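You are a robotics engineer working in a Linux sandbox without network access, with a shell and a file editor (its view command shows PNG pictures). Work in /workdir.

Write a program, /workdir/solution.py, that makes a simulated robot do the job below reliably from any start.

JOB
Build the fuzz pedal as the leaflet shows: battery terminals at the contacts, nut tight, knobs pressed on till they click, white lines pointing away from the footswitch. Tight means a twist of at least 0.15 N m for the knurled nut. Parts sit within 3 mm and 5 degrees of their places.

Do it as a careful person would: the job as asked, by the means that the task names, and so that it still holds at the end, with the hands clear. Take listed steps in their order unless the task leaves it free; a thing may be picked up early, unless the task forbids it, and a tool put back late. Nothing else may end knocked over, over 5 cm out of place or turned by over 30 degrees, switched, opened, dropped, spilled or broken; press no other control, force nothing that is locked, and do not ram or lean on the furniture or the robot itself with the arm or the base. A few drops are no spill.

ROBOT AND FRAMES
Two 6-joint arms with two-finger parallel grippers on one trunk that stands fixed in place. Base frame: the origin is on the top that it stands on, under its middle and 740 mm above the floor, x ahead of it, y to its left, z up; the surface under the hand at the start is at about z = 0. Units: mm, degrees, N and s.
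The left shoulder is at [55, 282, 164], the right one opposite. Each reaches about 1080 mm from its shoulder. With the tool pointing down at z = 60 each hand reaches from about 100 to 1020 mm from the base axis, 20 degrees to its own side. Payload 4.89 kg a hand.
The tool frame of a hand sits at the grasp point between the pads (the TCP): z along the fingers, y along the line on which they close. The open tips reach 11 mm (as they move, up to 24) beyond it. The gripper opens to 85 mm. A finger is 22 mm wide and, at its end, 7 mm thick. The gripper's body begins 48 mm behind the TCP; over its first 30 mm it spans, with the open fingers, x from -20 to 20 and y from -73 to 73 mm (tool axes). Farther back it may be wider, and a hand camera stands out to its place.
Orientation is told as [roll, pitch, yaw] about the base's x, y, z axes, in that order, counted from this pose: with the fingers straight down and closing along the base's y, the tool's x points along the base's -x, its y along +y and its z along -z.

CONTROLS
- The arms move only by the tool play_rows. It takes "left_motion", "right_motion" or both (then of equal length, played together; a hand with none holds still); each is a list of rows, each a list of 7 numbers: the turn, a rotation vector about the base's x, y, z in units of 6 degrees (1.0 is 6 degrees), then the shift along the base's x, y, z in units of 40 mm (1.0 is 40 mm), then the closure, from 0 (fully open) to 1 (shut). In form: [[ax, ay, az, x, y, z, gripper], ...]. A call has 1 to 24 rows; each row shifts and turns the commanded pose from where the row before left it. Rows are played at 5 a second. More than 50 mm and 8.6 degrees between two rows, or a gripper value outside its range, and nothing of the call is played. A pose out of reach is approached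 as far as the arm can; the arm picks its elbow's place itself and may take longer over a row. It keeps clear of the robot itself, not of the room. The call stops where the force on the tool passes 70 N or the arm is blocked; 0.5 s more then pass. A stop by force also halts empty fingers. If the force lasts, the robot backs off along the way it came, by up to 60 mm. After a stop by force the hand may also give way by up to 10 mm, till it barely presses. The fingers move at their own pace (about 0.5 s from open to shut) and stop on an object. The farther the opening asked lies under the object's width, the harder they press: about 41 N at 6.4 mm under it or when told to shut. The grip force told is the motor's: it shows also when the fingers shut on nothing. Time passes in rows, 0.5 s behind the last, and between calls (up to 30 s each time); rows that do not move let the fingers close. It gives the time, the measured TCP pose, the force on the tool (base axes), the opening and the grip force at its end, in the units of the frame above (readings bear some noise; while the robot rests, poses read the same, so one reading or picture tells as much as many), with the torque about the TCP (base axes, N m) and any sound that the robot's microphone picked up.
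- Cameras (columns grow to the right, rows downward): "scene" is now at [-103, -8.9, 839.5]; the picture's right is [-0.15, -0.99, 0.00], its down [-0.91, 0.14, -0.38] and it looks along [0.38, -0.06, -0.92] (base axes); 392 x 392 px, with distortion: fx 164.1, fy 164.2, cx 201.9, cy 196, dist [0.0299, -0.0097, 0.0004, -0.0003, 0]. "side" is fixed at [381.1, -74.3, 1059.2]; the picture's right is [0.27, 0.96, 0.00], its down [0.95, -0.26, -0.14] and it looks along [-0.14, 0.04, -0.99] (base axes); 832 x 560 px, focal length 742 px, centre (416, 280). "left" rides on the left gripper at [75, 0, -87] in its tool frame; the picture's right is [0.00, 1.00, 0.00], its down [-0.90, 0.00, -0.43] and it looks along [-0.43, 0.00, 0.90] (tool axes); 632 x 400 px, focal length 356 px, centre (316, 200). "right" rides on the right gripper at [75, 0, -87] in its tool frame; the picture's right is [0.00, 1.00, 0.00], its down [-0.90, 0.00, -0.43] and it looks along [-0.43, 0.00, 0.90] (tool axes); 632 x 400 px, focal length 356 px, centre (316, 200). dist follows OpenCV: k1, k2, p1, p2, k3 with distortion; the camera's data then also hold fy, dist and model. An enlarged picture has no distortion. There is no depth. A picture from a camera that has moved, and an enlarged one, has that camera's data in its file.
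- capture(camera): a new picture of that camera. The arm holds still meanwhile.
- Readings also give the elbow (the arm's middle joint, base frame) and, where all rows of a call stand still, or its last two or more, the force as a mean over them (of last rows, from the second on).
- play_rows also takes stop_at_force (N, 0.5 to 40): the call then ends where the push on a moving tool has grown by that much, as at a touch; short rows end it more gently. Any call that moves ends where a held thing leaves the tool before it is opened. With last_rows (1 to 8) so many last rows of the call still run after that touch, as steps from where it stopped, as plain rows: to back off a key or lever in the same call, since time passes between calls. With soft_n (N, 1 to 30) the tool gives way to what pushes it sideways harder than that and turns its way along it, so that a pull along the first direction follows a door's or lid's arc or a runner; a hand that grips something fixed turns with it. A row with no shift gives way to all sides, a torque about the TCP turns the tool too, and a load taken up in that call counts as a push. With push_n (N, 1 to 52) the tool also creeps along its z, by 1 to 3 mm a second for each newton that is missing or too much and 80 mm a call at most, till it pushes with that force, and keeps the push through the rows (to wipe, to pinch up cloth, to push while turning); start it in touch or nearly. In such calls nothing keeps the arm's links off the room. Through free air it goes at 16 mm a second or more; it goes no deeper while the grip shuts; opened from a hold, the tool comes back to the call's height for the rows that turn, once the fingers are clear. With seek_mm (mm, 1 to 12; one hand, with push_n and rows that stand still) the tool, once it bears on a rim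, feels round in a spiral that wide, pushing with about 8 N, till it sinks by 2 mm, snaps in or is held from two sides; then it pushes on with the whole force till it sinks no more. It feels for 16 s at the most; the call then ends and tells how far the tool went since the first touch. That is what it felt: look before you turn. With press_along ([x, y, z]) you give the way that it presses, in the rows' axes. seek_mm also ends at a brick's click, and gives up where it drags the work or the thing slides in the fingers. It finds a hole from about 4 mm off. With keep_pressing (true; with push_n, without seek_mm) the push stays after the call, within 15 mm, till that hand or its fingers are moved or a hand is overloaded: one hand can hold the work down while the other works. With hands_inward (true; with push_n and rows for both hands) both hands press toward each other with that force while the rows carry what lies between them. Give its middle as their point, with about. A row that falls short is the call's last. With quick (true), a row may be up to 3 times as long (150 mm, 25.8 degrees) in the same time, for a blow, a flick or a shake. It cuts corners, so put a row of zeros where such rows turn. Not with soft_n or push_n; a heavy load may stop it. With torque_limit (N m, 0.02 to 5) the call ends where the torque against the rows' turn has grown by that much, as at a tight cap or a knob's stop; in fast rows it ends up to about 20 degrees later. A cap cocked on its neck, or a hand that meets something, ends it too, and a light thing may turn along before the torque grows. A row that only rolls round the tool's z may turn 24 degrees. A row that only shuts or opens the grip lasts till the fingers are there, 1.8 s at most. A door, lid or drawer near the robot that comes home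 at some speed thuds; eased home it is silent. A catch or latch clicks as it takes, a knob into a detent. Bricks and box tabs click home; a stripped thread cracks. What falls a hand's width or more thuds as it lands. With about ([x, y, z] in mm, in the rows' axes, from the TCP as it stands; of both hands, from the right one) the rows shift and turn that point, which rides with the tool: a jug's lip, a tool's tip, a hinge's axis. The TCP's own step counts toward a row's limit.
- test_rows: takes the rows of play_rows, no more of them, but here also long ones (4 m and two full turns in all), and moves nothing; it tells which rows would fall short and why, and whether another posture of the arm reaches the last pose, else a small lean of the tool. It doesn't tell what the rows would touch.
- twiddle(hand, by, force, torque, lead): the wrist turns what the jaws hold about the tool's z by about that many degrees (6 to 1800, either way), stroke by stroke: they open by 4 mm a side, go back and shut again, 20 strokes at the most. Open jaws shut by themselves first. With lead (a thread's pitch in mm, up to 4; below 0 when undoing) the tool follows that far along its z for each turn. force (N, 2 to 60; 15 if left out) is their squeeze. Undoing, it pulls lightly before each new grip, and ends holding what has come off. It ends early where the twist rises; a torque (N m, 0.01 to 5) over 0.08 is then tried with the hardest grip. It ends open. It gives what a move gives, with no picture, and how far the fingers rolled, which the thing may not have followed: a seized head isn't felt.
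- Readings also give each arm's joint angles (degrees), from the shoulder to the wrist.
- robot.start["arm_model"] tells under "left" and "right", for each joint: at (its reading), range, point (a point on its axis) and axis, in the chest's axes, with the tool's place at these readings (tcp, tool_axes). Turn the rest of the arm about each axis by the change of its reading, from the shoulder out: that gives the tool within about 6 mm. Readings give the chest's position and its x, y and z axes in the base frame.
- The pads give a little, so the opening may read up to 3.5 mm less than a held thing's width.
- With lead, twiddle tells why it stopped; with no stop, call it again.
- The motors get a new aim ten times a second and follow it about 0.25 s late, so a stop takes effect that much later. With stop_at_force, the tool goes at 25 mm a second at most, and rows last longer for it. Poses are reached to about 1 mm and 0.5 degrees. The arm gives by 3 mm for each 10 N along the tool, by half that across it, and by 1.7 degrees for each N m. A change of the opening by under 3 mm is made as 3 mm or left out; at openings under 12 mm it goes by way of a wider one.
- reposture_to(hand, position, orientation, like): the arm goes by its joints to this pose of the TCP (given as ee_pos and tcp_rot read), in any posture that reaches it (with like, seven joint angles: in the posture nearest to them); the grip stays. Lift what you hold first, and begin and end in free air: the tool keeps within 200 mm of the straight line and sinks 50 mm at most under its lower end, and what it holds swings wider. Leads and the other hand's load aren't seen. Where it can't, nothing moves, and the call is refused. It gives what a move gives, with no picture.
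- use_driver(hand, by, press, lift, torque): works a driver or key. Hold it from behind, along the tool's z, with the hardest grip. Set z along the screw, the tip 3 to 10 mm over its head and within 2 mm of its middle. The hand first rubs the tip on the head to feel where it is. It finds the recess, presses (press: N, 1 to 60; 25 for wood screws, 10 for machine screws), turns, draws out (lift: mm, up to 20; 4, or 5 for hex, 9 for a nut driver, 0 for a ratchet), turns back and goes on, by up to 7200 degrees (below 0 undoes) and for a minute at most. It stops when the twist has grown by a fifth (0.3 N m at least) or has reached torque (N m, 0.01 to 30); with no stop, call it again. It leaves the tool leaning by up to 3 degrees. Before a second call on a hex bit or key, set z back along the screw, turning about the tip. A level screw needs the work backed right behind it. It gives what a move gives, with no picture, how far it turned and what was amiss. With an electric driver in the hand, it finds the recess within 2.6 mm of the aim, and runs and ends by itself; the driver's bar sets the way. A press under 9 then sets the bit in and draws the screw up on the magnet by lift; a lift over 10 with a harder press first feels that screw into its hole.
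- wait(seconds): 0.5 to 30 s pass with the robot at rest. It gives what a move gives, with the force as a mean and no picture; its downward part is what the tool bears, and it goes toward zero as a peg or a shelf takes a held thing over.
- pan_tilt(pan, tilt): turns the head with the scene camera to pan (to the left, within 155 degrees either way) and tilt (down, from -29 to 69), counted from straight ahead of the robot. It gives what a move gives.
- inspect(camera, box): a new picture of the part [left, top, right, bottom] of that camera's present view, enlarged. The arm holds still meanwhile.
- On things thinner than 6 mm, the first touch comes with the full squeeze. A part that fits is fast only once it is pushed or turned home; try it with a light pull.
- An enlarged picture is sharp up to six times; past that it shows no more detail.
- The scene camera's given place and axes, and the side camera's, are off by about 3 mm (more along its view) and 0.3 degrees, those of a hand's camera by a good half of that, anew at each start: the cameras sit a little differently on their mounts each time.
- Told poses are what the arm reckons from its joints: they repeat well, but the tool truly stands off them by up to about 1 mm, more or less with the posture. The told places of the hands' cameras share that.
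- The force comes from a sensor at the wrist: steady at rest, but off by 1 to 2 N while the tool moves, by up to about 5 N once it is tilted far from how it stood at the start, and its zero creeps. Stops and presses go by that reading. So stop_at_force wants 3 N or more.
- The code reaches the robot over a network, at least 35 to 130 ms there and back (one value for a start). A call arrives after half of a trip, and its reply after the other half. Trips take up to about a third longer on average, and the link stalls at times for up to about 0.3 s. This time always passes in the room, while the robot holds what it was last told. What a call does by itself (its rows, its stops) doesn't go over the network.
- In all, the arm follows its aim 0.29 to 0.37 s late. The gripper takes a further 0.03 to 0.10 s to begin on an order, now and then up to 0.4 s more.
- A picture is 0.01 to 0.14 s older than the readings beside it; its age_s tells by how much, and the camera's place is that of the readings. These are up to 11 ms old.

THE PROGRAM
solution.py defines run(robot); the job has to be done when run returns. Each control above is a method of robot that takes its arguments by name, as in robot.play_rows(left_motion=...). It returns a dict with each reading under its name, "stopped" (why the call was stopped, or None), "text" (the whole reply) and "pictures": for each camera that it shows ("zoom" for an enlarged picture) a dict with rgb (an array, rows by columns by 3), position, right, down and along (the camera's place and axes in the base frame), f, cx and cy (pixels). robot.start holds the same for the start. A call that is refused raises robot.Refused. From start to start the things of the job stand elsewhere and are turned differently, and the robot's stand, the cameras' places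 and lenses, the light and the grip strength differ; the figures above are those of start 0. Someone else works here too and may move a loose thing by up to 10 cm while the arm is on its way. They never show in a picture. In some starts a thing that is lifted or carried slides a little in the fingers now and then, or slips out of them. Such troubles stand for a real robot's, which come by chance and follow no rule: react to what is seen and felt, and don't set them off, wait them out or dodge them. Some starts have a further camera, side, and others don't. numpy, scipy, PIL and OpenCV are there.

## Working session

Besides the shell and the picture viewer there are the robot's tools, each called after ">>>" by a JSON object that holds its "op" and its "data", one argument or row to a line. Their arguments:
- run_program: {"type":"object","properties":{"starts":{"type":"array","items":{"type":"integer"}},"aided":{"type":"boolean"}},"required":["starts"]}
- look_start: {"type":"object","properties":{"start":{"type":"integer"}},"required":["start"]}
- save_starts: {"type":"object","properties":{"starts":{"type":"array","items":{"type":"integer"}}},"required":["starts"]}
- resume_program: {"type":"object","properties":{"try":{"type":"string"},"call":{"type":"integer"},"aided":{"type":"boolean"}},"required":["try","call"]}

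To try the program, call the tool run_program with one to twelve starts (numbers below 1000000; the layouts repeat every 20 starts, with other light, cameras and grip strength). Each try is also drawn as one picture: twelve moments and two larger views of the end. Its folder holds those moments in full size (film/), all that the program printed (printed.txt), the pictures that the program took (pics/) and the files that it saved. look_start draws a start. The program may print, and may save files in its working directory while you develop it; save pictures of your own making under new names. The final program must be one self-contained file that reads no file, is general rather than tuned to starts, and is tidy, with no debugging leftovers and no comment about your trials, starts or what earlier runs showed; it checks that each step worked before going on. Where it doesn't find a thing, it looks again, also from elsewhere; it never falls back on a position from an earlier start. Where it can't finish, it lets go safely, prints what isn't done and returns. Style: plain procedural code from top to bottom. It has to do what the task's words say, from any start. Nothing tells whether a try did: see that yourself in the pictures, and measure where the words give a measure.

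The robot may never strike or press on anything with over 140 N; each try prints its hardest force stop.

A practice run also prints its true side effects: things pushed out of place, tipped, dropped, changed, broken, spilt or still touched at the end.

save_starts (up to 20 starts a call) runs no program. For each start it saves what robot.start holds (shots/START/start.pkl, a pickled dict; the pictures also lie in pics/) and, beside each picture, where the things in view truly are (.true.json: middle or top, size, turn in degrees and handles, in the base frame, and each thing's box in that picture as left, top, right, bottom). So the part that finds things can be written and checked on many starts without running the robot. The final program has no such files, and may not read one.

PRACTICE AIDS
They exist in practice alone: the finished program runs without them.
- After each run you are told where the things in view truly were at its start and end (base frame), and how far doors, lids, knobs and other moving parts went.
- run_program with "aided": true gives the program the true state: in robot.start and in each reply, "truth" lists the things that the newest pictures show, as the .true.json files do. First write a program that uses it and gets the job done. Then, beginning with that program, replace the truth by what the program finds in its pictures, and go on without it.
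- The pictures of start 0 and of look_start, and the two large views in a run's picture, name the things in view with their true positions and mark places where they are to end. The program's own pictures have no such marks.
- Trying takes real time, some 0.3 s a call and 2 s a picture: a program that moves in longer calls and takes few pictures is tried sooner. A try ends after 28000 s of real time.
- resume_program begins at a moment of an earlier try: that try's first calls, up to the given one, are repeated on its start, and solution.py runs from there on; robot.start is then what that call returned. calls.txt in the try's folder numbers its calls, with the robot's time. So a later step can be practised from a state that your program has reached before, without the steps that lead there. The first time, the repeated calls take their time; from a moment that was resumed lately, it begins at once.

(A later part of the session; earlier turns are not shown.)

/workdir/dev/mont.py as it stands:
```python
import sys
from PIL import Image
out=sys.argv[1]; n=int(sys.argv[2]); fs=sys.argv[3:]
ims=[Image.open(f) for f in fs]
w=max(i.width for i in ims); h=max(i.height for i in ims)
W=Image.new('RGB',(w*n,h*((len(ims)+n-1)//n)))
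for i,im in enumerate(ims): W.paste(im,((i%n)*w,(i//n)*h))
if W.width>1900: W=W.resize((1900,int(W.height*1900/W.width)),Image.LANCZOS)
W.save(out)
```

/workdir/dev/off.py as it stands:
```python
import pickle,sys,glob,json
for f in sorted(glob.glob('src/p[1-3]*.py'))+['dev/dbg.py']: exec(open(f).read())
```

```bash
cd /workdir && cat -n src/p5_task.py
```

```text
     1	
     2	
     3	# ---------------------------------------------------------------------------------------------
     4	# Picking up and putting down
     5	# ---------------------------------------------------------------------------------------------
     6	
     7	# The ways to take each part: the tool's pose in the part's frame, the part's width there, and how much worse that way is.
     8	GRIPS = {
     9	    "battery": [(tool_pose((0, 1.8, 27.1), yaw), 26.5, 0) for yaw in (90, -90)]
    10	               + [(tool_pose((0, 0, 31.5), yaw), 51, 9) for yaw in (0, 180)],
    11	    "board": [(tool_pose((0, 17, 35.5), yaw), 36, 0) for yaw in (90, -90)]
    12	             + [(tool_pose((7.5 * s, 2, 35.5), yaw - 26.57 * s), 39.5, 3) for s in (-1, 1) for yaw in (0, 180)],
    13	    "shell": [(tool_pose((0, y, 31), yaw), 58, abs(y) / 4) for y in (0, -20, 20) for yaw in (90, -90)],
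    14	    "nut": [(tool_pose((0, 0, 25.6), yaw), 23.5, 0) for yaw in range(0, 360, 20)],
    15	    "knob": [(tool_pose((0, 0, 30.2), yaw), 17, 0) for yaw in range(0, 360, 15)],
    16	}
    17	HOVER = 70.0
    18	SMALL = ("nut", "knob")
    19	
    20	
    21	def backed(tool, distance):
    22	    return tool @ frame((0, 0, -distance))
    23	
    24	
    25	def room_at(hand, part, tool, width):
    26	    """The room for the arm and for the fingers on the way to this pose at the part."""
    27	    return room(hand, [tool, backed(tool, 25), backed(tool, HOVER)], width, without=part)
    28	
    29	
    30	def plans(part, goal, grips):
    31	    """The ways to bring the part to that pose, the best first: hand, grip, the part's width and the jaws' opening.
    32	
    33	    A grip counts for less if one like it has been tried on this part before.
    34	    """
    35	    found = []
    36	    for hand in SIDE:
    37	        for grip, width, worse in grips:
    38	            pick, place = part["pose"] @ grip, goal @ grip
    39	            tried = sum(max(0.25, 1 - gap(grip, other)[1] / 90) for by, other in part["tried"] if by == hand)
    40	            arm_place, bench_place = room_at(hand, part, place, width + 6)
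    41	            if arm_place < 0 or bench_place < 0 or tried > 3.5:
    42	                continue
    43	            for slack in (20, 12, 6):
    44	                arm_pick, bench_pick = room_at(hand, part, pick, width + slack)
    45	                if arm_pick < -30 or (arm_pick >= 0 and bench_pick > 3):
    46	                    break
    47	            if arm_pick >= 0 and bench_pick > -3:
    48	                roll = max(abs(posture(hand, tool)["roll"]) for tool in (pick, place))
    49	                lean = sum(tilt_of(tool @ DOWN) ** 2 for tool in (pick, place))
    50	                merit = (min(arm_pick, arm_place, 30) / 3 + 2 * min(bench_pick, 4) + min(bench_place, 4) + slack / 4
    51	                         - worse - 5 * tried - max(roll - 100, 0) / 20 - lean / 500 - 6 * (hand != state["hand"]))
    52	                found.append((merit, hand, grip, width, width + slack))
    53	    return [plan[1:] for plan in sorted(found, key=lambda plan: -plan[0])]
    54	
    55	
    56	def work_with(hand):
    57	    """Makes that hand the working one: the other is folded away, and its camera is calibrated once."""
    58	    if hand != state["hand"]:
    59	        set_width(state["hand"], OPEN)
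    60	        if not park(state["hand"]):
    61	            return False
    62	        state["hand"] = hand
    63	    if state["lens"][hand] is LENS:
    64	        set_width(hand, OPEN)
    65	        return any(travel(hand, tool) and calibrate(hand) for tool in OVERVIEWS[::SIDE[hand]])
    66	    return True
    67	
    68	
    69	def holds(hand):
    70	    return reading(hand, "width") > 8
    71	
    72	
    73	def let_go(hand, opening):
    74	    """Opens the jaws. The part that they held then counts as missing."""
    75	    if state["held"]:
    76	        state["held"]["in_hand"], state["held"] = None, None
    77	    set_width(hand, opening)
    78	
    79	
    80	def pick_up(hand, part, grip, width, opening):
    81	    """Takes the part, looking again on the way down, and measures how it sits in the hand."""
    82	    planned = part["pose"]
    83	    part["tried"].append((hand, grip))
    84	    set_width(hand, opening)
    85	    if not travel(hand, backed(planned @ grip, HOVER), then=[planned @ grip]) or not still_there(hand, part):
    86	        return False
    87	    if np.any(np.greater(gap(planned, part["pose"]), (6, 12))):
    88	        return False
    89	    aimed = part["pose"]
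    90	    down = (move(hand, backed(aimed @ grip, 45)) and move(hand, backed(aimed @ grip, 30), 5, stop_at_force=6)
    91	            and move(hand, aimed @ grip, 3, stop_at_force=6))
    92	    if down and still_there(hand, part) and gap(aimed, part["pose"])[0] < 2.5:
    93	        set_width(hand, 0)
    94	        if abs(reading(hand, "width") - width) < 4.5:
    95	            pose = examine(hand, part, [part["pose"]], leeway_of(part, part["pose"]), grid(3, 1, LEVEL))
    96	            if pose is not None:
    97	                part["pose"], part["in_hand"], state["held"] = None, inv(measured(hand)) @ pose, part
    98	                move(hand, raised(state["aim"][hand], 12), 4)
    99	                return True
   100	        set_width(hand, opening)
   101	    move(hand, backed(state["aim"][hand], HOVER))
   102	    return False
   103	
   104	
   105	def leeway_aloft(part):
   106	    """How a held or mounted part may sit otherwise than thought. One picture tells no more than a small one's height."""
   107	    return (0.1, 0.1, 3, 0.1, 0.1, 4) if part["name"] in SMALL else (1, 1, 3, 2, 2, 3)
   108	
   109	
   110	def check_hold(hand):
   111	    """Whether the part is still in the hand. If it has slid in the fingers, its pose there is corrected."""
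   112	    part, tool = state["held"], measured(hand)
   113	    if not holds(hand):
   114	        return False
   115	    leans = [0] if part["name"] in SMALL else [0, -4, 4, -8, 8]
   116	    poses = [tool @ frame(part["in_hand"][:3, 3], turn=(0, lean, 0)) @ frame(turn=turn_of(part["in_hand"])) for lean in leans]
   117	    pose = examine(hand, part, poses, leeway_aloft(part), grid(8, 1, [tool[:3, 2]]))
   118	    if pose is not None and np.any(np.greater(gap(tool @ part["in_hand"], pose), (1.2, 2.0))):
   119	        part["in_hand"] = inv(tool) @ pose
   120	    return pose is not None
   121	
   122	
   123	def push_down(hand, force, poses, **options):
   124	    """Presses with that force through the poses, then eases off. It gives the readings under the push."""
   125	    play(hand, poses, give=10, push_n=force, **options)
   126	    pressed = state["reading"]
   127	    state["aim"][hand] = raised(measured(hand), -0.4 * max(reading(hand, "contact_force")[2], 0))
   128	    play(hand, [raised(measured(hand), 0.3)], give=10)
   129	    return pressed
   130	
   131	
   132	def rise(hand, height):
   133	    """Lifts the tool off what it has touched."""
   134	    move(hand, raised(state["aim"][hand], height), give=10)
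   135	    state["aim"][hand] = measured(hand)
   136	
   137	
   138	def free_spots():
   139	    """Places on the bench that both hands reach, those with most room around them first."""
   140	    spots = grid(90, 30, LEVEL) + (300, 0, 0)
   141	    points = np.vstack([things(), state["leaflets"].data[::7]])
   142	    spare = cKDTree(points[:, :2]).query(spots[:, :2])[0]
   143	    return spots[np.argsort(-spare)][:4]
   144	
   145	
   146	def set_down(hand, depth):
   147	    """Lowers the held part by that much at most, till it stands on something, and lets go of it."""
   148	    part = state["held"]
   149	    if holds(hand):
   150	        move(hand, raised(state["aim"][hand], -depth), 2, stop_at_force=4, give=10)
   151	    if holds(hand):
   152	        pose = measured(hand) @ part["in_hand"]
   153	        part["pose"] = frame((*pose[:2, 3], 0), yaw_of(pose)) if tilt_of(pose) < 40 else None
   154	    let_go(hand, min(max(reading(hand, "width") + 16, 40), OPEN))
   155	    rise(hand, HOVER)
   156	
   157	
   158	def put_down(hand, goal):
   159	    """Sets the held part down on the bench at that pose."""
   160	    tool = goal @ inv(state["held"]["in_hand"])
   161	    if travel(hand, raised(tool, 16), then=[tool]):
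   162	        set_down(hand, 22)
   163	
   164	
   165	def put_aside(hand):
   166	    """Frees the hand by setting its part down at a free spot."""
   167	    if state["held"] and not holds(hand):
   168	        rise(hand, 35)
   169	        let_go(hand, OPEN)
   170	    for spot in free_spots():
   171	        for turn in (0, 60, -60):
   172	            if state["held"]:
   173	                put_down(hand, frame(spot, yaw_of(measured(hand) @ state["held"]["in_hand"]) + turn))
   174	
   175	
   176	def toppled(part):
   177	    return tilt_of(part["pose"]) > 60
   178	
   179	
   180	def leaning(grip, width, lean):
   181	    """The grip with the tool leaning about its fingertips, and raised so that their lower corner stays as high."""
   182	    tips = frame((0, 0, tip_reach(width)))
   183	    return grip @ tips @ frame((0, 0, -11 * abs(np.sin(np.radians(lean)))), turn=(0, lean, 0)) @ inv(tips)
   184	
   185	
   186	def righting(part):
   187	    """For a part that has fallen over: the grips across it, and how it lies once it is turned up about their line."""
   188	    pose = part["pose"]
   189	    points = apply(pose, part["skin"])
   190	    middle = (points.min(0) + points.max(0)) / 2
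   191	    axis = np.cross(pose[:3, 2] if tilt_of(pose) < 135 else (300, 0, 0) - middle, UP)
   192	    axis /= norm(axis)
   193	    width, yaw = np.ptp(points @ axis), np.degrees(np.arctan2(-axis[0], axis[1]))
   194	    grips = [(inv(pose) @ tool_pose((*middle[:2], 2 + tip_reach(width)), yaw + half), width, 0) for half in (0, 180)]
   195	    return grips, resting(part, turn_of(frame(turn=70 * axis) @ pose))
   196	
   197	
   198	def shift_part(part, yaw):
   199	    """Brings a part to a free spot, turned as near to that yaw as a hand can. One that has fallen over is turned up."""
   200	    grips, lies = GRIPS[part["name"]], [np.eye(4)]
   201	    if toppled(part):
   202	        grips, righted = righting(part)
   203	        lies = [righted, resting(part, turn_of(part["pose"]))]
   204	    grips = [(leaning(grip, width, lean), width, worse) for grip, width, worse in grips for lean in (0, -25, 25)]
   205	    goals = [frame(spot, yaw + turn) @ lie for lie in lies for spot in free_spots() for turn in (0, 45, -45, 90, -90, 135, -135, 180)]
   206	    for goal in goals:
   207	        for hand, *grip in plans(part, goal, grips)[:1]:
   208	            if work_with(hand) and pick_up(hand, part, *grip):
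   209	                put_down(hand, goal)
   210	                put_aside(hand)
   211	                part["tried"].clear()
   212	            return
   213	
   214	
   215	# ---------------------------------------------------------------------------------------------
   216	# The pedal
   217	# ---------------------------------------------------------------------------------------------
   218	
   219	STEPS = [("battery", frame((0, 19, 5.6))), ("board", frame((0, 21, 24.6))), ("shell", frame((0, 0, 5.6))),
   220	         ("nut", frame((0, SWITCH_Y, 38.6))), *[("knob", frame((x, y + 21, 41.3))) for x, y in POTS]]
   221	
   222	# How far above its seat a part is still clear of the pedal, and how far above it comes to rest before it is fastened.
   223	HEIGHTS = {"battery": (14, 0), "board": (10, 0), "shell": (57, 0), "nut": (24, 5.3), "knob": (17, 0.8)}
   224	NUT_GAP, NUT_PUSH = 18.0, 53.0
   225	
   226	
   227	def mount(part, seat):
   228	    """Counts the part as a piece of the pedal on that seat, or as missing if seat is None."""
   229	    part["pose"], part["seat"] = None, seat
   230	    solids, patch = SHAPES["chassis"], PATCHES["chassis"]
   231	    for name in ("battery", "board", "shell", "nut", "knob"):
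   232	        for piece in state["parts"]:
   233	            if piece["name"] == name and piece["seat"] is not None:
   234	                if name == "shell":
   235	                    solids = [s for s in solids if s["mid"][2] + s["half"][2] > 39]
   236	                if name in ("board", "shell"):
   237	                    patch = (*piece["patch"][:2], apply(piece["seat"], piece["patch"][2]))
   238	                solids = solids + shifted(piece["solids"], piece["seat"][:3, 3])
   239	    state["pedal"].update(solids=solids, skin=skin(solids), patch=patch)
   240	
   241	
   242	def see_pedal(hand, tool):
   243	    """Measures the pedal's pose with the hand turned as given, after finding it again if it has been moved."""
   244	    pedal = state["pedal"]
   245	    return any(locate("chassis") and travel(hand, vantage(hand, pedal, tool)) and still_there(hand, pedal) for _ in range(3))
   246	
   247	
   248	def level_lens(hand, tool):
   249	    """Once for each hand, corrects the height of its camera, which the fingers tell poorly, by the pedal's size in a picture."""
   250	    pedal = state["pedal"]
   251	    if hand not in state["levelled"] and travel(hand, vantage(hand, pedal, tool)) and still_there(hand, pedal):
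   252	        pose = examine(hand, pedal, [pedal["pose"]], (3, 3, 3, 0.02, 0.02, 3))
   253	        if pose is not None:
   254	            state["lens"][hand] = raised(state["lens"][hand], pose[2, 3])
   255	            state["levelled"].add(hand)
   256	    return pedal["pose"] is not None
   257	
   258	
   259	def confirm_pedal(hand):
   260	    """Whether the pedal is seen in its place from close by. Its pose is refined if so."""
   261	    pedal = state["pedal"]
   262	    pose = examine(hand, pedal, [pedal["pose"]], (0.3, 0.3, 0.02, 0.02, 0.02, 0.3), grid(2, 1, LEVEL))
   263	    pedal["pose"] = pedal["pose"] if pose is None else pose
   264	    return pose is not None
   265	
   266	
   267	def put_on(hand, seat):
   268	    """Lowers the held part onto its seat and lets go of it there. If it catches on the way, it is eased in with a soft hand."""
   269	    part, pedal = state["held"], state["pedal"]
   270	    clear, rest = HEIGHTS[part["name"]]
   271	
   272	    def seated_tool(miss=(0, 0)):
   273	        return pedal["pose"] @ seat @ frame((*miss, 0)) @ inv(part["in_hand"])
   274	
   275	    for attempt, miss in enumerate(((0, 0), (0, 0), (0.8, 0), (-0.8, 0), (0, 0.8), (0, -0.8))):
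   276	        if attempt < 2 and not (see_pedal(hand, seated_tool()) and check_hold(hand)):
   277	            return False
   278	        if not travel(hand, raised(seated_tool(), clear + 6), then=[seated_tool()]) or not check_hold(hand):
   279	            return False
   280	        if not confirm_pedal(hand) and attempt == 0:
   281	            continue
   282	        tool = seated_tool(miss)
   283	        move(hand, raised(tool, clear))
   284	        touched = not move(hand, raised(tool, -4), 1.5, stop_at_force=4, give=10)
   285	        if touched and holds(hand) and 2.5 < measured(hand)[2, 3] - tool[2, 3] - rest < 10:
   286	            push_down(hand, 8, [state["aim"][hand]] * 10, soft_n=1)
   287	        if not holds(hand):
   288	            return False
   289	        if touched and measured(hand)[2, 3] - tool[2, 3] - rest < (8 if part["name"] in SMALL else 2.5):
   290	            if part["name"] not in SMALL:
   291	                push_down(hand, 10, [state["aim"][hand]] * 6)
   292	            let_go(hand, reading(hand, "width") + 8)
   293	            rise(hand, 35)
   294	            set_width(hand, OPEN)
   295	            return True
   296	        rise(hand, tool[2, 3] + clear + 6 - state["aim"][hand][2, 3])
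   297	    return False
   298	
   299	
   300	def sits(hand, part, seat, turn_allowed):
   301	    """Whether the part is seen to sit on that seat. It then counts as a piece of the pedal, and else as loose."""
   302	    mount(part, seat)
   303	    found = see_pedal(hand, state["aim"][hand])
   304	    mount(part, None)
   305	    if not found:
   306	        return False
   307	    place = state["pedal"]["pose"] @ seat
   308	    turns = range(0, 360, 8) if part["name"] == "knob" else [0]
   309	    shifts = grid(3, 1, [UP] if part["name"] in SMALL else np.eye(3))
   310	    part["pose"] = examine(hand, part, [place @ frame(yaw=yaw) for yaw in turns], leeway_aloft(part), shifts)
   311	    if part["pose"] is None:
   312	        return False
   313	    off = inv(place) @ part["pose"]
   314	    if norm(off[:2, 3]) > 2.5 or abs(off[2, 3]) > 2.5 or tilt_of(off) > 4.5 or abs(yaw_of(off)) > turn_allowed:
   315	        return False
   316	    mount(part, seat)
   317	    return True
   318	
   319	
   320	def on_nut(seat, yaw, height):
   321	    """The tool's pose with its fingertips on top of the nut, when that stands so high above its seat."""
   322	    return tool_pose(apply(state["pedal"]["pose"] @ seat, (0, 0, height + 9.2 + tip_reach(NUT_GAP))), yaw)
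   323	
   324	
   325	def free_turn(hand, seat):
   326	    """The yaws, in clockwise order, of the widest turn that the hand can make on the nut."""
   327	    arm = posture(hand, on_nut(seat, 0, 0))
   328	    widest, stretch = [], []
   329	    for yaw in np.arange(150, -151, -10) + (arm["heading"] if arm else 0):
   330	        clear = room(hand, [on_nut(seat, yaw, 0), on_nut(seat, yaw, 30)], NUT_GAP)[0] > 2
   331	        stretch = stretch + [yaw] if clear else []
   332	        widest = max(widest, stretch, key=len)
   333	    return widest[:29]
   334	
   335	
   336	def over_nut(hand, nut, seat, yaw, height):
   337	    """Measures the pedal anew and brings the fingertips to just above the nut."""
   338	    mount(nut, raised(seat, height))
   339	    rise(hand, 25)
   340	    set_width(hand, NUT_GAP)
   341	    for attempt in range(3):
   342	        if see_pedal(hand, on_nut(seat, yaw, height)) and travel(hand, on_nut(seat, yaw, 22)) and (confirm_pedal(hand) or attempt):
   343	            if move(hand, on_nut(seat, yaw, 18)) and move(hand, on_nut(seat, yaw, height + 3), 3, stop_at_force=4):
   344	                return True
   345	    return False
   346	
   347	
   348	def run_down(hand, nut, seat, yaws):
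   349	    """Spins the nut down its thread, stroke by stroke, till it bears on the shell."""
   350	    sweep, height = yaws[0] - yaws[-1], HEIGHTS["nut"][1]
   351	    angles = np.linspace(0, sweep, int(sweep / 14.01) + 2)[1:]
   352	    for stroke in range(int(4000 / sweep)):
   353	        if stroke % 3 == 0 and not over_nut(hand, nut, seat, yaws[0], height):
   354	            return False
   355	        move(hand, on_nut(seat, yaws[0], height + 3))
   356	        start = state["aim"][hand]
   357	        pressed = push_down(hand, 23, [start] * 4 + [start @ frame(yaw=angle) for angle in angles], torque_limit=0.1)
   358	        height = np.clip(pressed[hand + "_ee_pos"][2] - on_nut(seat, 0, 0)[2, 3], 0, HEIGHTS["nut"][1])
   359	        rise(hand, 4)
   360	        if pressed["stopped"] and height < 1.8:
   361	            return True
   362	    return False
   363	
   364	
   365	def twist_hard(hand, seat, yaw, inward):
   366	    """One slow stroke under a hard push. It gives the twists that the nut bore, less the friction from that push.
   367	
   368	    The arm's own spring makes the push. It would also carry the tool outward, so the tool is drawn inward as much.
   369	    """
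   370	    move(hand, on_nut(seat, yaw, 3))
   371	    depth, steady, twists = 12.0, True, []
   372	    for _ in range(2):
   373	        pressed = frame(depth * (0.24 * inward - UP)) @ on_nut(seat, yaw, 0)
   374	        steady = steady and play(hand, glide(hand, state["aim"][hand], pressed, 3) + [pressed] * 2, give=30)
   375	        depth = min(depth * NUT_PUSH / max(reading(hand, "contact_force")[2], 1), 24)
   376	    for angles in np.split(np.arange(2, 50, 2), [12, 16, 20]):
   377	        steady = steady and play(hand, [pressed @ frame(yaw=angle) for angle in angles], give=30)
   378	        twists += [reading(hand, "ft_torque")[2] - 0.003 * reading(hand, "contact_force")[2]] if steady else []
   379	    move(hand, on_nut(seat, yaw_of(measured(hand) @ DOWN), 3), 12, give=10)
   380	    return twists
   381	
   382	
   383	def tighten(hand, nut, seat):
   384	    """Screws the nut down and tight with the two fingertips pressed on its top, either side of the button.
   385	
   386	    The push holds the pedal still, and lets the fingers twist harder than a grip on the nut's rim would.
   387	    """
   388	    yaws = free_turn(hand, seat)
   389	    if len(yaws) < 6 or not run_down(hand, nut, seat, yaws):
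   390	        return False
   391	    inward = np.r_[(60, 420 * SIDE[hand]) - on_nut(seat, 0, 0)[:2, 3], 0]
   392	    inward /= norm(inward)
   393	    yaw = max(yaws[:-5], key=lambda yaw: abs(frame(yaw=yaw - 20)[:3, 0] @ inward))
   394	    good = 0
   395	    for stroke in range(9):
   396	        if stroke % 3 == 0:
   397	            if not over_nut(hand, nut, seat, yaw, 0):
   398	                return False
   399	            set_width(hand, NUT_GAP - 4.2)
   400	        good += max(twist_hard(hand, seat, yaw, inward), default=0) > 0.17
   401	        if good == 2:
   402	            break
   403	    set_width(hand, NUT_GAP)
   404	    rise(hand, 30)
   405	    set_width(hand, OPEN)
   406	    return good > 0
   407	
   408	
   409	def press_on(hand, knob, seat):
   410	    """Presses the knob down with the shut fingers till it clicks."""
   411	    top = apply(state["pedal"]["pose"] @ seat, (0, 0, 16.5 + tip_reach(0)))
   412	    above, clicks = tool_pose(top + 4 * UP, yaw_of(state["aim"][hand] @ DOWN)), state["clicks"]
   413	    set_width(hand, 0)
   414	    if travel(hand, raised(above, 14)) and move(hand, above, 3, stop_at_force=4):
   415	        for force in (24, 32, 42):
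   416	            if state["clicks"] == clicks:
   417	                push_down(hand, force, [state["aim"][hand]] * 10)
   418	    rise(hand, 30)
   419	    set_width(hand, OPEN)
   420	    return state["clicks"] > clicks
   421	
   422	
   423	def bring(name, seat):
   424	    """One try to lay a part of that name on its seat. It gives the part that it went for, and whether that sits there."""
   425	    goal = state["pedal"]["pose"] @ seat
   426	    ways = [(part, plan) for part in locate(name) if not toppled(part) for plan in plans(part, goal, GRIPS[name])[:1]]
   427	    if not ways:
   428	        part = min(locate(name), key=lambda part: len(part["tried"]))
   429	        shift_part(part, yaw_of(goal))
   430	        return part, False
   431	    part, (hand, grip, *jaws) = min(ways, key=lambda way: (way[0]["pose"][2, 3] < 20, way[1][0] != state["hand"],
   432	                                                           gap(way[0]["pose"], goal)[0]))
   433	    if not (work_with(hand) and level_lens(hand, goal @ grip) and pick_up(hand, part, grip, *jaws)):
   434	        return part, False
   435	    if not put_on(hand, seat):
   436	        kept = holds(hand)
   437	        put_aside(hand)
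   438	        if kept:
   439	            return part, False
   440	    return part, sits(hand, part, raised(seat, HEIGHTS[name][1]), {"nut": 180, "knob": 2.5}.get(name, 4))
   441	
   442	
   443	def install(name, seat):
   444	    """Brings a part of that name onto its seat and fastens it. A try that fails is followed by a new look and another."""
   445	    for _ in range(12):
   446	        if state["held"] or not locate(name) or not locate("chassis") or not locate(name):
   447	            return False
   448	        part, placed_well = bring(name, seat)
   449	        if placed_well:
   450	            fasten = {"nut": tighten, "knob": press_on}.get(name)
   451	            return fasten is None or (fasten(state["hand"], part, seat)
   452	                                      and sits(state["hand"], part, seat, 180 if name == "nut" else 5))
   453	        if part["pose"] is None:
   454	            survey(state["hand"])
   455	    return False
   456	
   457	
   458	def begin(robot):
   459	    """Lifts both hands clear of the leaflets, folds the right one away and surveys the bench with the left."""
   460	    parts = [new_part(name) for name in (*PATCHES, "knob", "knob")]
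   461	    state.update(robot=robot, reading=robot.start, optics=robot.start["pictures"], hand="right", held=None, clicks=0,
   462	                 parts=parts, pedal=parts[list(PATCHES).index("chassis")], clutter=np.zeros((0, 3)),
   463	                 leaflets=cKDTree([(2000, 0, 0)]), lens=dict.fromkeys(SIDE, LENS), levelled=set(),
   464	                 width=dict.fromkeys(SIDE, OPEN))
   465	    state["aim"] = {hand: measured(hand) for hand in SIDE}
   466	    for hand, tool in list(state["aim"].items()):
   467	        move(hand, raised(tool, max(0, 345 - tool[2, 3])))
   468	    if not work_with("left"):
   469	        return False
   470	    survey("left")
   471	    return True
   472	
   473	
   474	def finish(hand):
   475	    """Sets down whatever is still held, and takes the hand up and away."""
   476	    if state["held"]:
   477	        put_aside(hand)
   478	    if state["held"]:
   479	        set_down(hand, state["aim"][hand][2, 3] - 20)
   480	    if not travel(hand, OVERVIEWS[2]):
   481	        rise(hand, max(0, 160 - state["aim"][hand][2, 3]))
   482	
   483	
   484	def run(robot):
   485	    left_to_do = list(STEPS)
   486	    try:
   487	        if begin(robot):
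   488	            while left_to_do and install(*left_to_do[0]):
   489	                left_to_do.pop(0)
   490	    except robot.Refused as refusal:
   491	        print("The robot refused a call:", refusal)
   492	    finish(state["hand"])
   493	    print("Not done: " + ", ".join(name for name, _ in left_to_do) + "." if left_to_do else "The pedal is built.")
```

```bash
cd /workdir; cat build.sh; cat dev/trace.py; cat dev/sum.sh; cat dev/sub.py; cat dev/replay.py; cat dev/plan.py; cat dev/xlib.py; ls runs | tail -40
```

```text
#!/bin/bash
cd /workdir; cat src/p[1-9]*.py "$@" > solution.py; python3 -m py_compile solution.py && wc -l solution.py


# ---- dev tracing
import pickle, time, sys, traceback
np.set_printoptions(precision=2,suppress=True,linewidth=170)
NAMES={'pedal chassis':'chassis','block battery':'battery','circuit board':'board','pedal shell':'shell','knurled nut':'nut','pointer knob':'knob'}
TR=dict(f=open('trace.txt','w'),n=0,calls=0,depth=0,truth=None,fit=None)
def ps(p): return 'None' if p is None else "(%.1f %.1f %.1f|%.1f t%.1f)"%(*p[:3,3],yaw_of(p),tilt_of(p))
def log(*a):
    TR['f'].write('%d %s%s\n'%(TR['calls'],' '*TR['depth'],' '.join(map(str,a)))); TR['f'].flush()
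def overlay(view,solids,pose,tag,extra=None):
    TR['n']+=1
    im=np.clip((np.clip(view['tone']**2-4,0,255)/255)**.7*255,0,255).astype(np.uint8)
    if pose is not None:
        for u,v in pixels(view,outline(view,solids,pose)[0]): cv2.circle(im,(int(round(u*16)),int(round(v*16))),12,(0,255,255),-1,cv2.LINE_AA,4)
    cv2.putText(im,'%03d %s'%(TR['n'],tag),(4,16),0,.55,(255,255,0),1)
    cv2.imwrite('v%03d.jpg'%TR['n'],im[:,:,::-1])
    np.savez_compressed('v%03d.npz'%TR['n'],tone=np.clip(view['tone']*15.8,0,255).round().astype(np.uint8),meta=np.frombuffer(pickle.dumps((dict(view,tone=None),extra)),np.uint8))
    return 'v%03d'%TR['n']
_call=call
def call(control,**a):
    r=_call(control,**a); TR['calls']+=1
    if r.get('truth'):
        TR['truth']=r['truth']; d={q['name']:q for q in r['truth']}; n,c=d.get('knurled nut'),d.get('pedal shell')
        if n and c and 40<n['centre'][2]<50:
            rel=wrap(n['yaw']-d.get('pedal chassis',c)['yaw']); TR.setdefault('placed',rel); TR['nut']='nut past placed %.0f'%wrap(TR['placed']-rel)
    if control=='play_rows':
        h='left' if 'left_motion' in a else 'right'; opts={k:v for k,v in a.items() if 'motion' not in k}
        t=' | '.join(l for l in r['text'].split('\n') if l.startswith('heard'))
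        if opts or r['stopped'] or t or r[h+'_contact_force'][2]>8 or len(a[h+'_motion'])==1 and not any(a[h+'_motion'][0][:6]):
            log('.',h[0],len(a[h+'_motion']),*['%s=%s'%(k[:4],v) for k,v in opts.items()],ps(measured(h)@DOWN),'F',r[h+'_contact_force'],'Tz',r[h+'_ft_torque'][2],'w',r[h+'_width'],r[h+'_gripper_force'],('STOP '+str(r['stopped'])[:60]) if r['stopped'] else '',t)
    return r
_look=look
def look(hand,around=None):
    v=_look(hand,around); TR['view']=v
    if around is None: log('whole',overlay(v,None,None,'whole'))
    return v
_fit=fit
def fit(*a,**k):
    r=_fit(*a,**k); TR.setdefault('fits',[]).append(r); return r
_search=search
def search(*a,**k):
    r=_search(*a,**k); TR.setdefault('scores',[]).append(r[0][0]); return r
def vs_truth(name,pose):
    T=[q for q in TR['truth'] or [] if NAMES.get(q['name'])==name]
    if not T or pose is None: return ''
    mid=apply(pose,(0,1.25*(name=='battery'),{'chassis':29,'battery':8.75,'board':14.6,'shell':16.5,'nut':4.5,'knob':8.25}[name]))
    q=min(T,key=lambda q:norm(q['centre']-mid)); return 'err %s %.1f tt%s'%((mid-q['centre']).round(1),wrap(yaw_of(pose)-q['yaw']),q['tilt'])
_lie=lie_of
def lie_of(view,part,place,reach,lie):
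    r=_lie(view,part,place,reach,lie); log('lie',part['name'],'%.2f'%r[0],ps(r[1]),overlay(view,part['solids'],r[1],'lie %s %.2f'%(part['name'],r[0]),('lie',part,place,reach,on_bench())),vs_truth(part['name'],r[1])); return r
_examine=examine
def examine(hand,part,poses,leeway,shifts=STILL):
    TR['fits']=[]; TR['scores']=[]; r=_examine(hand,part,poses,leeway,shifts); (p,sh),TR['score']=max(zip(TR['fits'],TR['scores'][1:]),key=lambda a:a[0][1]+a[1]); p=p if r is None else r
    log('exam',part['name'],'share %.2f score %.2f'%(sh,TR['score']),ps(p),'n%d'%len(outline(TR['view'],part['solids'],p,neighbours(part,p))[0]),'held' if part is state['held'] else '','moved %.1f %.1f'%gap(p,poses[0]),'FAIL' if r is None else '',overlay(TR['view'],part['solids'],p,'%s %.2f %.2f'%(part['name'],sh,TR['score']),('exam',part,poses,leeway,shifts,on_bench())),vs_truth(part['name'],p)); return r
def brief(x):
    if isinstance(x,dict): return x.get('name','{}')
    if isinstance(x,np.ndarray): return ps(x if x[2,2]>0 else x@DOWN) if x.shape==(4,4) else str(x)
    if isinstance(x,list): return str(np.round(x,2)) if x and isinstance(x[0],float) else '[%d]'%len(x)
    return str(x)[:30]
def traced(name,quiet=False):
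    f=globals()[name]
    def g(*a,**k):
        if not quiet: log('>',name,*map(brief,a),'t=%.0f'%state.get('reading',{}).get('clock',0)); TR['depth']+=1
        r=f(*a,**k)
        if not quiet: TR['depth']-=1
        if r is False or (not quiet and r is not None and r is not True): log('<',name,*(map(brief,a) if quiet else ()),'=',brief(r))
        return r
    globals()[name]=g
for n in 'level_lens twist_hard install survey pick_up put_on put_aside shift_part put_down sits tighten press_on'.split(): traced(n)
for n in 'travel park calibrate check_hold work_with in_reach over_nut run_down see_pedal'.split(): traced(n,True)
_run=run
def run(robot):
    t0=time.time()
    try: _run(robot); log('END'); print(TR.get('nut'))
    except Exception: traceback.print_exc(file=TR['f']); TR['f'].flush(); raise
    print('calls',TR['calls'],'clock %.0f cpu %.0f real %.0f'%(state['reading']['clock'],time.process_time(),time.time()-t0))
#!/bin/bash
# summary of the troubles in traces
for d in "$@"; do echo "== $d"; grep -E "FAIL|False|shift_part|put_aside|> survey|Error|passed|twist_hard =" $d/trace.txt | cut -c1-140 | head -${N:-25}; done
def sub(f,a,b):
    f='/workdir/src/'+[x for x in __import__('os').listdir('/workdir/src') if x.startswith(f)][0] if len(f)==2 else f
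    s=open(f).read(); assert s.count(a)==1,(f,s.count(a),a); open(f,'w').write(s.replace(a,b))
def cut(f,a,b,new):
    f='/workdir/src/'+[x for x in __import__('os').listdir('/workdir/src') if x.startswith(f)][0] if len(f)==2 else f
    s=open(f).read(); i=s.index(a); j=s.index(b,i+1) if b else len(s); open(f,'w').write(s[:i]+new+s[j:])
exec(open('dev/data.py').read())
import re
def rv(run,n):
    z=np.load('runs/%s/v%03d.npz'%(run,n)); view,extra=pickle.loads(z['meta'].tobytes()); view['tone']=z['tone'].astype(np.float32)/15.8; view['rgb']=np.clip(view['tone']**2-4,0,255)
    return view,extra
def exams(run,name=''):
    for l in open('runs/%s/trace.txt'%run):
        m=re.search(r'(exam|lie) (\w+) .*?\((\S+) (\S+) (\S+)\|(\S+) t(\S+)\).* v(\d+)( err \[(.*)\] (\S+) tt(\S+))?',l)
        if m and name in m[2]:
            p=np.array([float(m[i]) for i in (3,4,5,6,7)])
            t=None if not m[9] else np.r_[p[:3]-np.array(m[10].split(),float),p[3]-float(m[11]),float(m[12])]
            yield int(m[8]),m[1],p,t
exec(open('dev/data.py').read())
np.set_printoptions(precision=2,suppress=True,linewidth=170)
def load_layout(L):
    parts=[]
    for q in truth_of(L):
        if q['name'] in NAMES:
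            p=new_part(NAMES[q['name']]); p['pose']=frame((*q['centre'][:2],0),q['yaw']); parts.append(p)
            if p['name']=='board' and q['tilt']>5: p['pose']=raised(p['pose'],8)
    state.update(parts=parts,pedal=[p for p in parts if p['name']=='chassis'][0],hand='left',held=None,clutter=np.zeros((0,3)),leaflets=cKDTree([(2000,0,0)]),
                 aim={h:parking(h) for h in SIDE},lens=dict.fromkeys(SIDE,LENS),width=dict.fromkeys(SIDE,OPEN),misses=[])
    chart(views_of(L)); return parts
if __name__=='__main__':
  for L in map(int,sys.argv[1:]):
    parts=load_layout(L); out=[]
    for name,seat in STEPS:
        c=[p for p in parts if p['name']==name and p['pose'] is not None]
        if not c: out.append(name+':none'); continue
        w=[(p,plans(p,state['pedal']['pose']@seat,GRIPS[name])) for p in c]; p,pl=max(w,key=lambda a:len(a[1])>0)
        s='%s:%d%s'%(name,len(pl),pl[0][0][0] if pl else '')
        if not pl:
            s+='!(%d,%d,%d) shift %d'%(*p['pose'][:2,3],yaw_of(p['pose']),sum(len(plans(p,frame((300,0,0),y),[(leaning(g,w,l),w,c) for g,w,c in GRIPS[name] for l in (0,-25,25)])) for y in range(0,360,90)))
        if name=='nut' and pl: s+=' turn%d'%len(free_turn(pl[0][0],seat))
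        out.append(s); mount(p,seat)
    print(L,'ped(%d,%d,%d)'%(*state['pedal']['pose'][:2,3],yaw_of(state['pedal']['pose'])),' '.join(out),flush=True)


def setup(robot,hand='left'):
    state.update(robot=robot,reading=robot.start,hand=hand,held=None,clicks=0,parts=[],clutter=np.zeros((0,3)),leaflets=cKDTree([(2000,0,0)]),lens=dict.fromkeys(SIDE,LENS),width=dict.fromkeys(SIDE,OPEN))
    state['aim']={h:measured(h) for h in SIDE}; state['width'][hand]=reading(hand,'width')
def rel():
    T=call('capture',camera='left')['truth']; d={q['name']:q for q in T}
    n=d['knurled nut']; c=d.get('pedal chassis') or d['pedal shell']
    return 'nut %s chassis %.0f rel %.0f'%(n['centre'],c['yaw'],wrap(n['yaw']-c['yaw'])),np.array(n['centre'],float)
def show(tag):
    r=state['reading']; print(tag,*np.round(r['left_ee_pos'],1),'F',*r['left_contact_force'],'Tz',r['left_ft_torque'][2],'w',r['left_width'],r['left_gripper_force'],(r['stopped'] or '')[:50])
def raw(poses,**o):
    call('play_rows',left_motion=rows_for('left',poses),**o); state['aim']['left']=poses[-1] if not state['reading']['stopped'] else measured('left')
014_start36
014_start37
014_start38
014_start39
015_start0
015_start37
016_start0
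017_start0
018_start0
019_start0
020_start0
021_start0
022_start0
023_start0
024_start40
024_start41
024_start42
025_start41
026_start41
027_start41
028_start43
028_start44
028_start45
028_start46
028_start47
028_start48
029_start46
030_start43
031_start49
031_start50
031_start51
031_start52
031_start53
031_start54
031_start55
031_start56
031_start57
031_start58
031_start59
031_start68
```

```bash
cd /workdir && cat dev/data.py | head -40; ls runs/031_start52 | head -20; grep -n -E "lie|FAIL|False|pick_up|put_on|sits|thud|install" runs/031_start52/trace.txt | cut -c1-170 | head -60
```

```text
exec(open('dev/off.py').read())
import os,time
from PIL import Image
for f in sorted(glob.glob('src/p[4-9]*.py')): exec(open(f).read())
NOM=np.eye(4); NOM[:3,:3]=Rotation.from_matrix(np.c_[[0,1,0],[-0.902,0,-0.431],[-0.431,0,0.902]]).as_matrix(); NOM[:3,3]=75,0,-87
NAMES={'pedal chassis':'chassis','block battery':'battery','circuit board':'board','pedal shell':'shell','knurled nut':'nut','pointer knob':'knob'}
def retone(v):
    v['rgb']=v['rgb'].astype(np.float32); v['size']=np.array([632,400]); v['own']=[(finger_solids(85.2),v['tool'])]; v['tone']=cv2.GaussianBlur(np.sqrt(v['rgb']+4),(0,0),1.0); return v
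def views_of(L):
    if L>=10: return [retone(pickle.load(open(f'runs/014_start{L+20}/sv{i}.pkl','rb'))) for i in range(4)]
    out=[]
    for f in sorted(glob.glob(f'runs/007_start{L+20}/pics/*_left.png'))[1:]:
        p=json.load(open(f[:-4]+'.json')); cam=np.eye(4); cam[:3,:3]=Rotation.from_matrix(np.c_[p['right'],p['down'],p['along']]).as_matrix(); cam[:3,3]=p['position']
        out.append(retone(dict(tool=cam@inv(NOM),camera=cam,width=85.2,f=p['f'],rgb=np.array(Image.open(f).convert('RGB')),centre=np.array([p['cx'],p['cy']])-.5)))
    return out
def truth_of(L):
    out=[]
    for f in glob.glob(f'shots/{L}/pics/*.true.json'):
        for q in json.load(open(f))['things']:
            if isinstance(q,dict) and 'centre' in q and not any(o['name']==q['name'] and norm(np.subtract(o['centre'],q['centre']))<2 for o in out): out.append(q)
    return out
calls.txt
film
film.png
pics
printed.txt
solution.py
trace.txt
v001.jpg
v001.npz
v002.jpg
v002.npz
v003.jpg
v003.npz
v004.jpg
v004.npz
v005.jpg
v005.npz
v006.jpg
v006.npz
v007.jpg
5:14  lie chassis 0.87 (438.9 15.9 -0.0|57.5 t0.0) v002 err [-2.1  1.8 -0. ] -0.5 tt0
6:15  lie battery 0.13 (298.6 290.3 -0.0|-129.4 t0.0) v003 err [43.6 13.5 -0.3] -140.4 tt0
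7:16  lie nut 0.93 (310.7 275.6 -0.0|0.0 t0.0) v004 err [ 0.7 -0.4 -0.5] 124.0 tt0
8:17  lie knob 0.92 (484.4 -201.9 -0.0|156.4 t0.0) v005 err [-2.6  5.1  0.2] 0.4 tt0
10:21  lie shell 0.93 (180.9 -22.9 -0.0|31.9 t0.0) v007 err [-1.1  2.1  0.5] -0.1 tt0
11:22  lie board 0.52 (307.4 -167.2 7.2|97.9 t23.0) v008 err [-0.7 -3.7 -5.4] 0.9 tt34
12:23  lie battery 0.67 (255.7 273.8 -0.0|9.2 t0.0) v009 err [-0.5 -1.  -0.3] -1.8 tt0
13:24  lie knob 0.90 (177.7 -174.5 -0.0|157.3 t0.0) v010 err [-0.3  3.5  0.2] 0.3 tt0
18:36 > install battery (0.0 19.0 5.6|0.0 t0.0) t=25
22:48  > pick_up right battery (0.0 1.8 27.1|90.0 t0.0) 26.5 46.5 t=41
28:59  > put_on right (0.0 19.0 5.6|0.0 t0.0) t=54
29:61   . r 10 (441.1 60.6 135.7|147.4 t0.2) F [-0.6, 0.0, -0.2] Tz -0.02 w 0.0 34.7 STOP stopped in row 10 (right hand): the held thing left the tool heard: thud
30:61   < travel right (440.6 60.7 135.0|147.5 t0.1) = False
32:64   < check_hold right = False
33:64  < put_on = False
35:66  > sits right battery (0.0 19.0 5.6|0.0 t0.0) 4 t=61
37:70   exam battery share 0.50 score 0.24 (426.7 21.7 2.4|57.6 t1.2) n156  moved 4.7 1.2 FAIL v022 err [ -73.3 -106.4    2.1] 113.6 tt180
38:70  < sits = False
41:74   lie battery 0.14 (297.5 266.5 -0.0|-46.8 t0.0) v024 err [-200.6  138.3   -0.3] 9.2 tt180
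42:75   lie battery 0.89 (501.6 129.6 -0.0|124.2 t0.0) v025 err [ 1.6 -0.1 -0.3] -179.8 tt180
43:76   lie nut 0.93 (311.4 275.8 -0.0|-0.0 t0.0) v026 err [ 1.4 -0.2 -0.5] 124.0 tt0
44:77   lie knob 0.92 (488.1 -207.0 -0.0|157.2 t0.0) v027 err [1.1 0.  0.2] 1.2 tt0
46:81   lie shell 0.93 (183.3 -24.4 -0.0|32.3 t0.0) v029 err [1.3 0.6 0.5] 0.3 tt0
47:82   lie board 0.45 (309.8 -167.7 12.1|95.2 t28.8) v030 err [ 3.  -2.6 -1.2] -1.8 tt34
48:83   lie knob 0.90 (180.3 -177.0 -0.0|158.0 t0.0) v031 err [2.3 1.  0.2] 1.0 tt0
50:87   lie board 0.52 (308.2 -165.5 13.6|97.4 t26.7) v033 err [ 0.3 -1.   0.7] 0.4 tt34
51:88   lie knob 0.28 (296.9 153.4 -0.0|-85.6 t0.0) v034 err [118.9 331.4   0.2] 117.4 tt0
52:89   lie knob 0.45 (293.4 122.4 -0.0|89.5 t0.0) v035 err [115.4 300.4   0.2] -67.5 tt0
57:98  > pick_up right battery (0.0 1.8 27.1|-90.0 t0.0) 26.5 46.5 t=82
63:109  > put_on right (0.0 19.0 5.6|0.0 t0.0) t=95
70:124  > sits right battery (0.0 19.0 5.6|0.0 t0.0) 4 t=110
73:128 > install board (0.0 21.0 24.6|0.0 t0.0) t=112
75:128  > pick_up right board (0.0 17.0 35.5|-90.0 t0.0) 36 56 t=112
81:139  > put_on right (0.0 21.0 24.6|0.0 t0.0) t=125
88:154  > sits right board (0.0 21.0 24.6|0.0 t0.0) 4 t=141
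91:158 > install shell (0.0 0.0 5.6|0.0 t0.0) t=143
93:158  > pick_up right shell (0.0 0.0 31.0|-90.0 t0.0) 58 78 t=143
99:169  > put_on right (0.0 0.0 5.6|0.0 t0.0) t=156
107:185  > sits right shell (0.0 0.0 5.6|0.0 t0.0) 4 t=179
110:189 > install nut (0.0 -38.0 38.6|0.0 t0.0) t=180
112:189  > pick_up right nut (0.0 0.0 25.6|60.0 t0.0) 23.5 43.5 t=180
118:200  > put_on right (0.0 -38.0 38.6|0.0 t0.0) t=194
124:213  > sits right nut (0.0 -38.0 43.9|0.0 t0.0) 180 t=207
170:320  > sits right nut (0.0 -38.0 38.6|0.0 t0.0) 180 t=407
173:324 > install knob (0.0 8.0 41.3|0.0 t0.0) t=408
175:324  > pick_up right knob (0.0 0.0 30.2|-75.0 t0.0) 17 37 t=408
181:335  > put_on right (0.0 8.0 41.3|0.0 t0.0) t=421
188:348  > sits right knob (0.0 8.0 42.1|0.0 t0.0) 2.5 t=435
194:360  > sits right knob (0.0 8.0 41.3|0.0 t0.0) 5 t=447
197:364 > install knob (-15.0 38.0 41.3|0.0 t0.0) t=448
201:372  > pick_up left knob (0.0 0.0 30.2|180.0 t0.0) 17 37 t=461
207:383  > put_on left (-15.0 38.0 41.3|0.0 t0.0) t=475
213:396  > sits left knob (-15.0 38.0 42.1|0.0 t0.0) 2.5 t=489
219:408  > sits left knob (-15.0 38.0 41.3|0.0 t0.0) 5 t=502
222:412 > install knob (15.0 38.0 41.3|0.0 t0.0) t=503
227:422   lie knob 0.89 (302.1 -178.8 -0.0|-141.5 t0.0) v112 err [-0.9  1.2  0.2] 0.5 tt0
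232:431  > pick_up left knob (0.0 0.0 30.2|0.0 t0.0) 17 37 t=516
238:442  > put_on left (15.0 38.0 41.3|0.0 t0.0) t=531
244:456  > sits left knob (15.0 38.0 42.1|0.0 t0.0) 2.5 t=548
250:468  > sits left knob (15.0 38.0 41.3|0.0 t0.0) 5 t=561
```

```bash
cd /workdir && python3 dev/mont.py /tmp/m.png 3 runs/031_start52/v017.jpg runs/031_start52/v025.jpg runs/031_start52/v039.jpg runs/031_start57/v031.jpg runs/031_start57/v038.jpg runs/031_start57/v048.jpg; ls start0/pics; ls shots/0/pics 2>/dev/null | head
```

```text
000_left.json
000_left.png
000_right.json
000_right.png
000_scene.json
000_scene.png
000_side.json
000_side.png
000_left.json
000_left.png
000_left.true.json
000_right.json
000_right.png
000_right.true.json
000_scene.json
000_scene.png
000_scene.true.json
000_side.json
```

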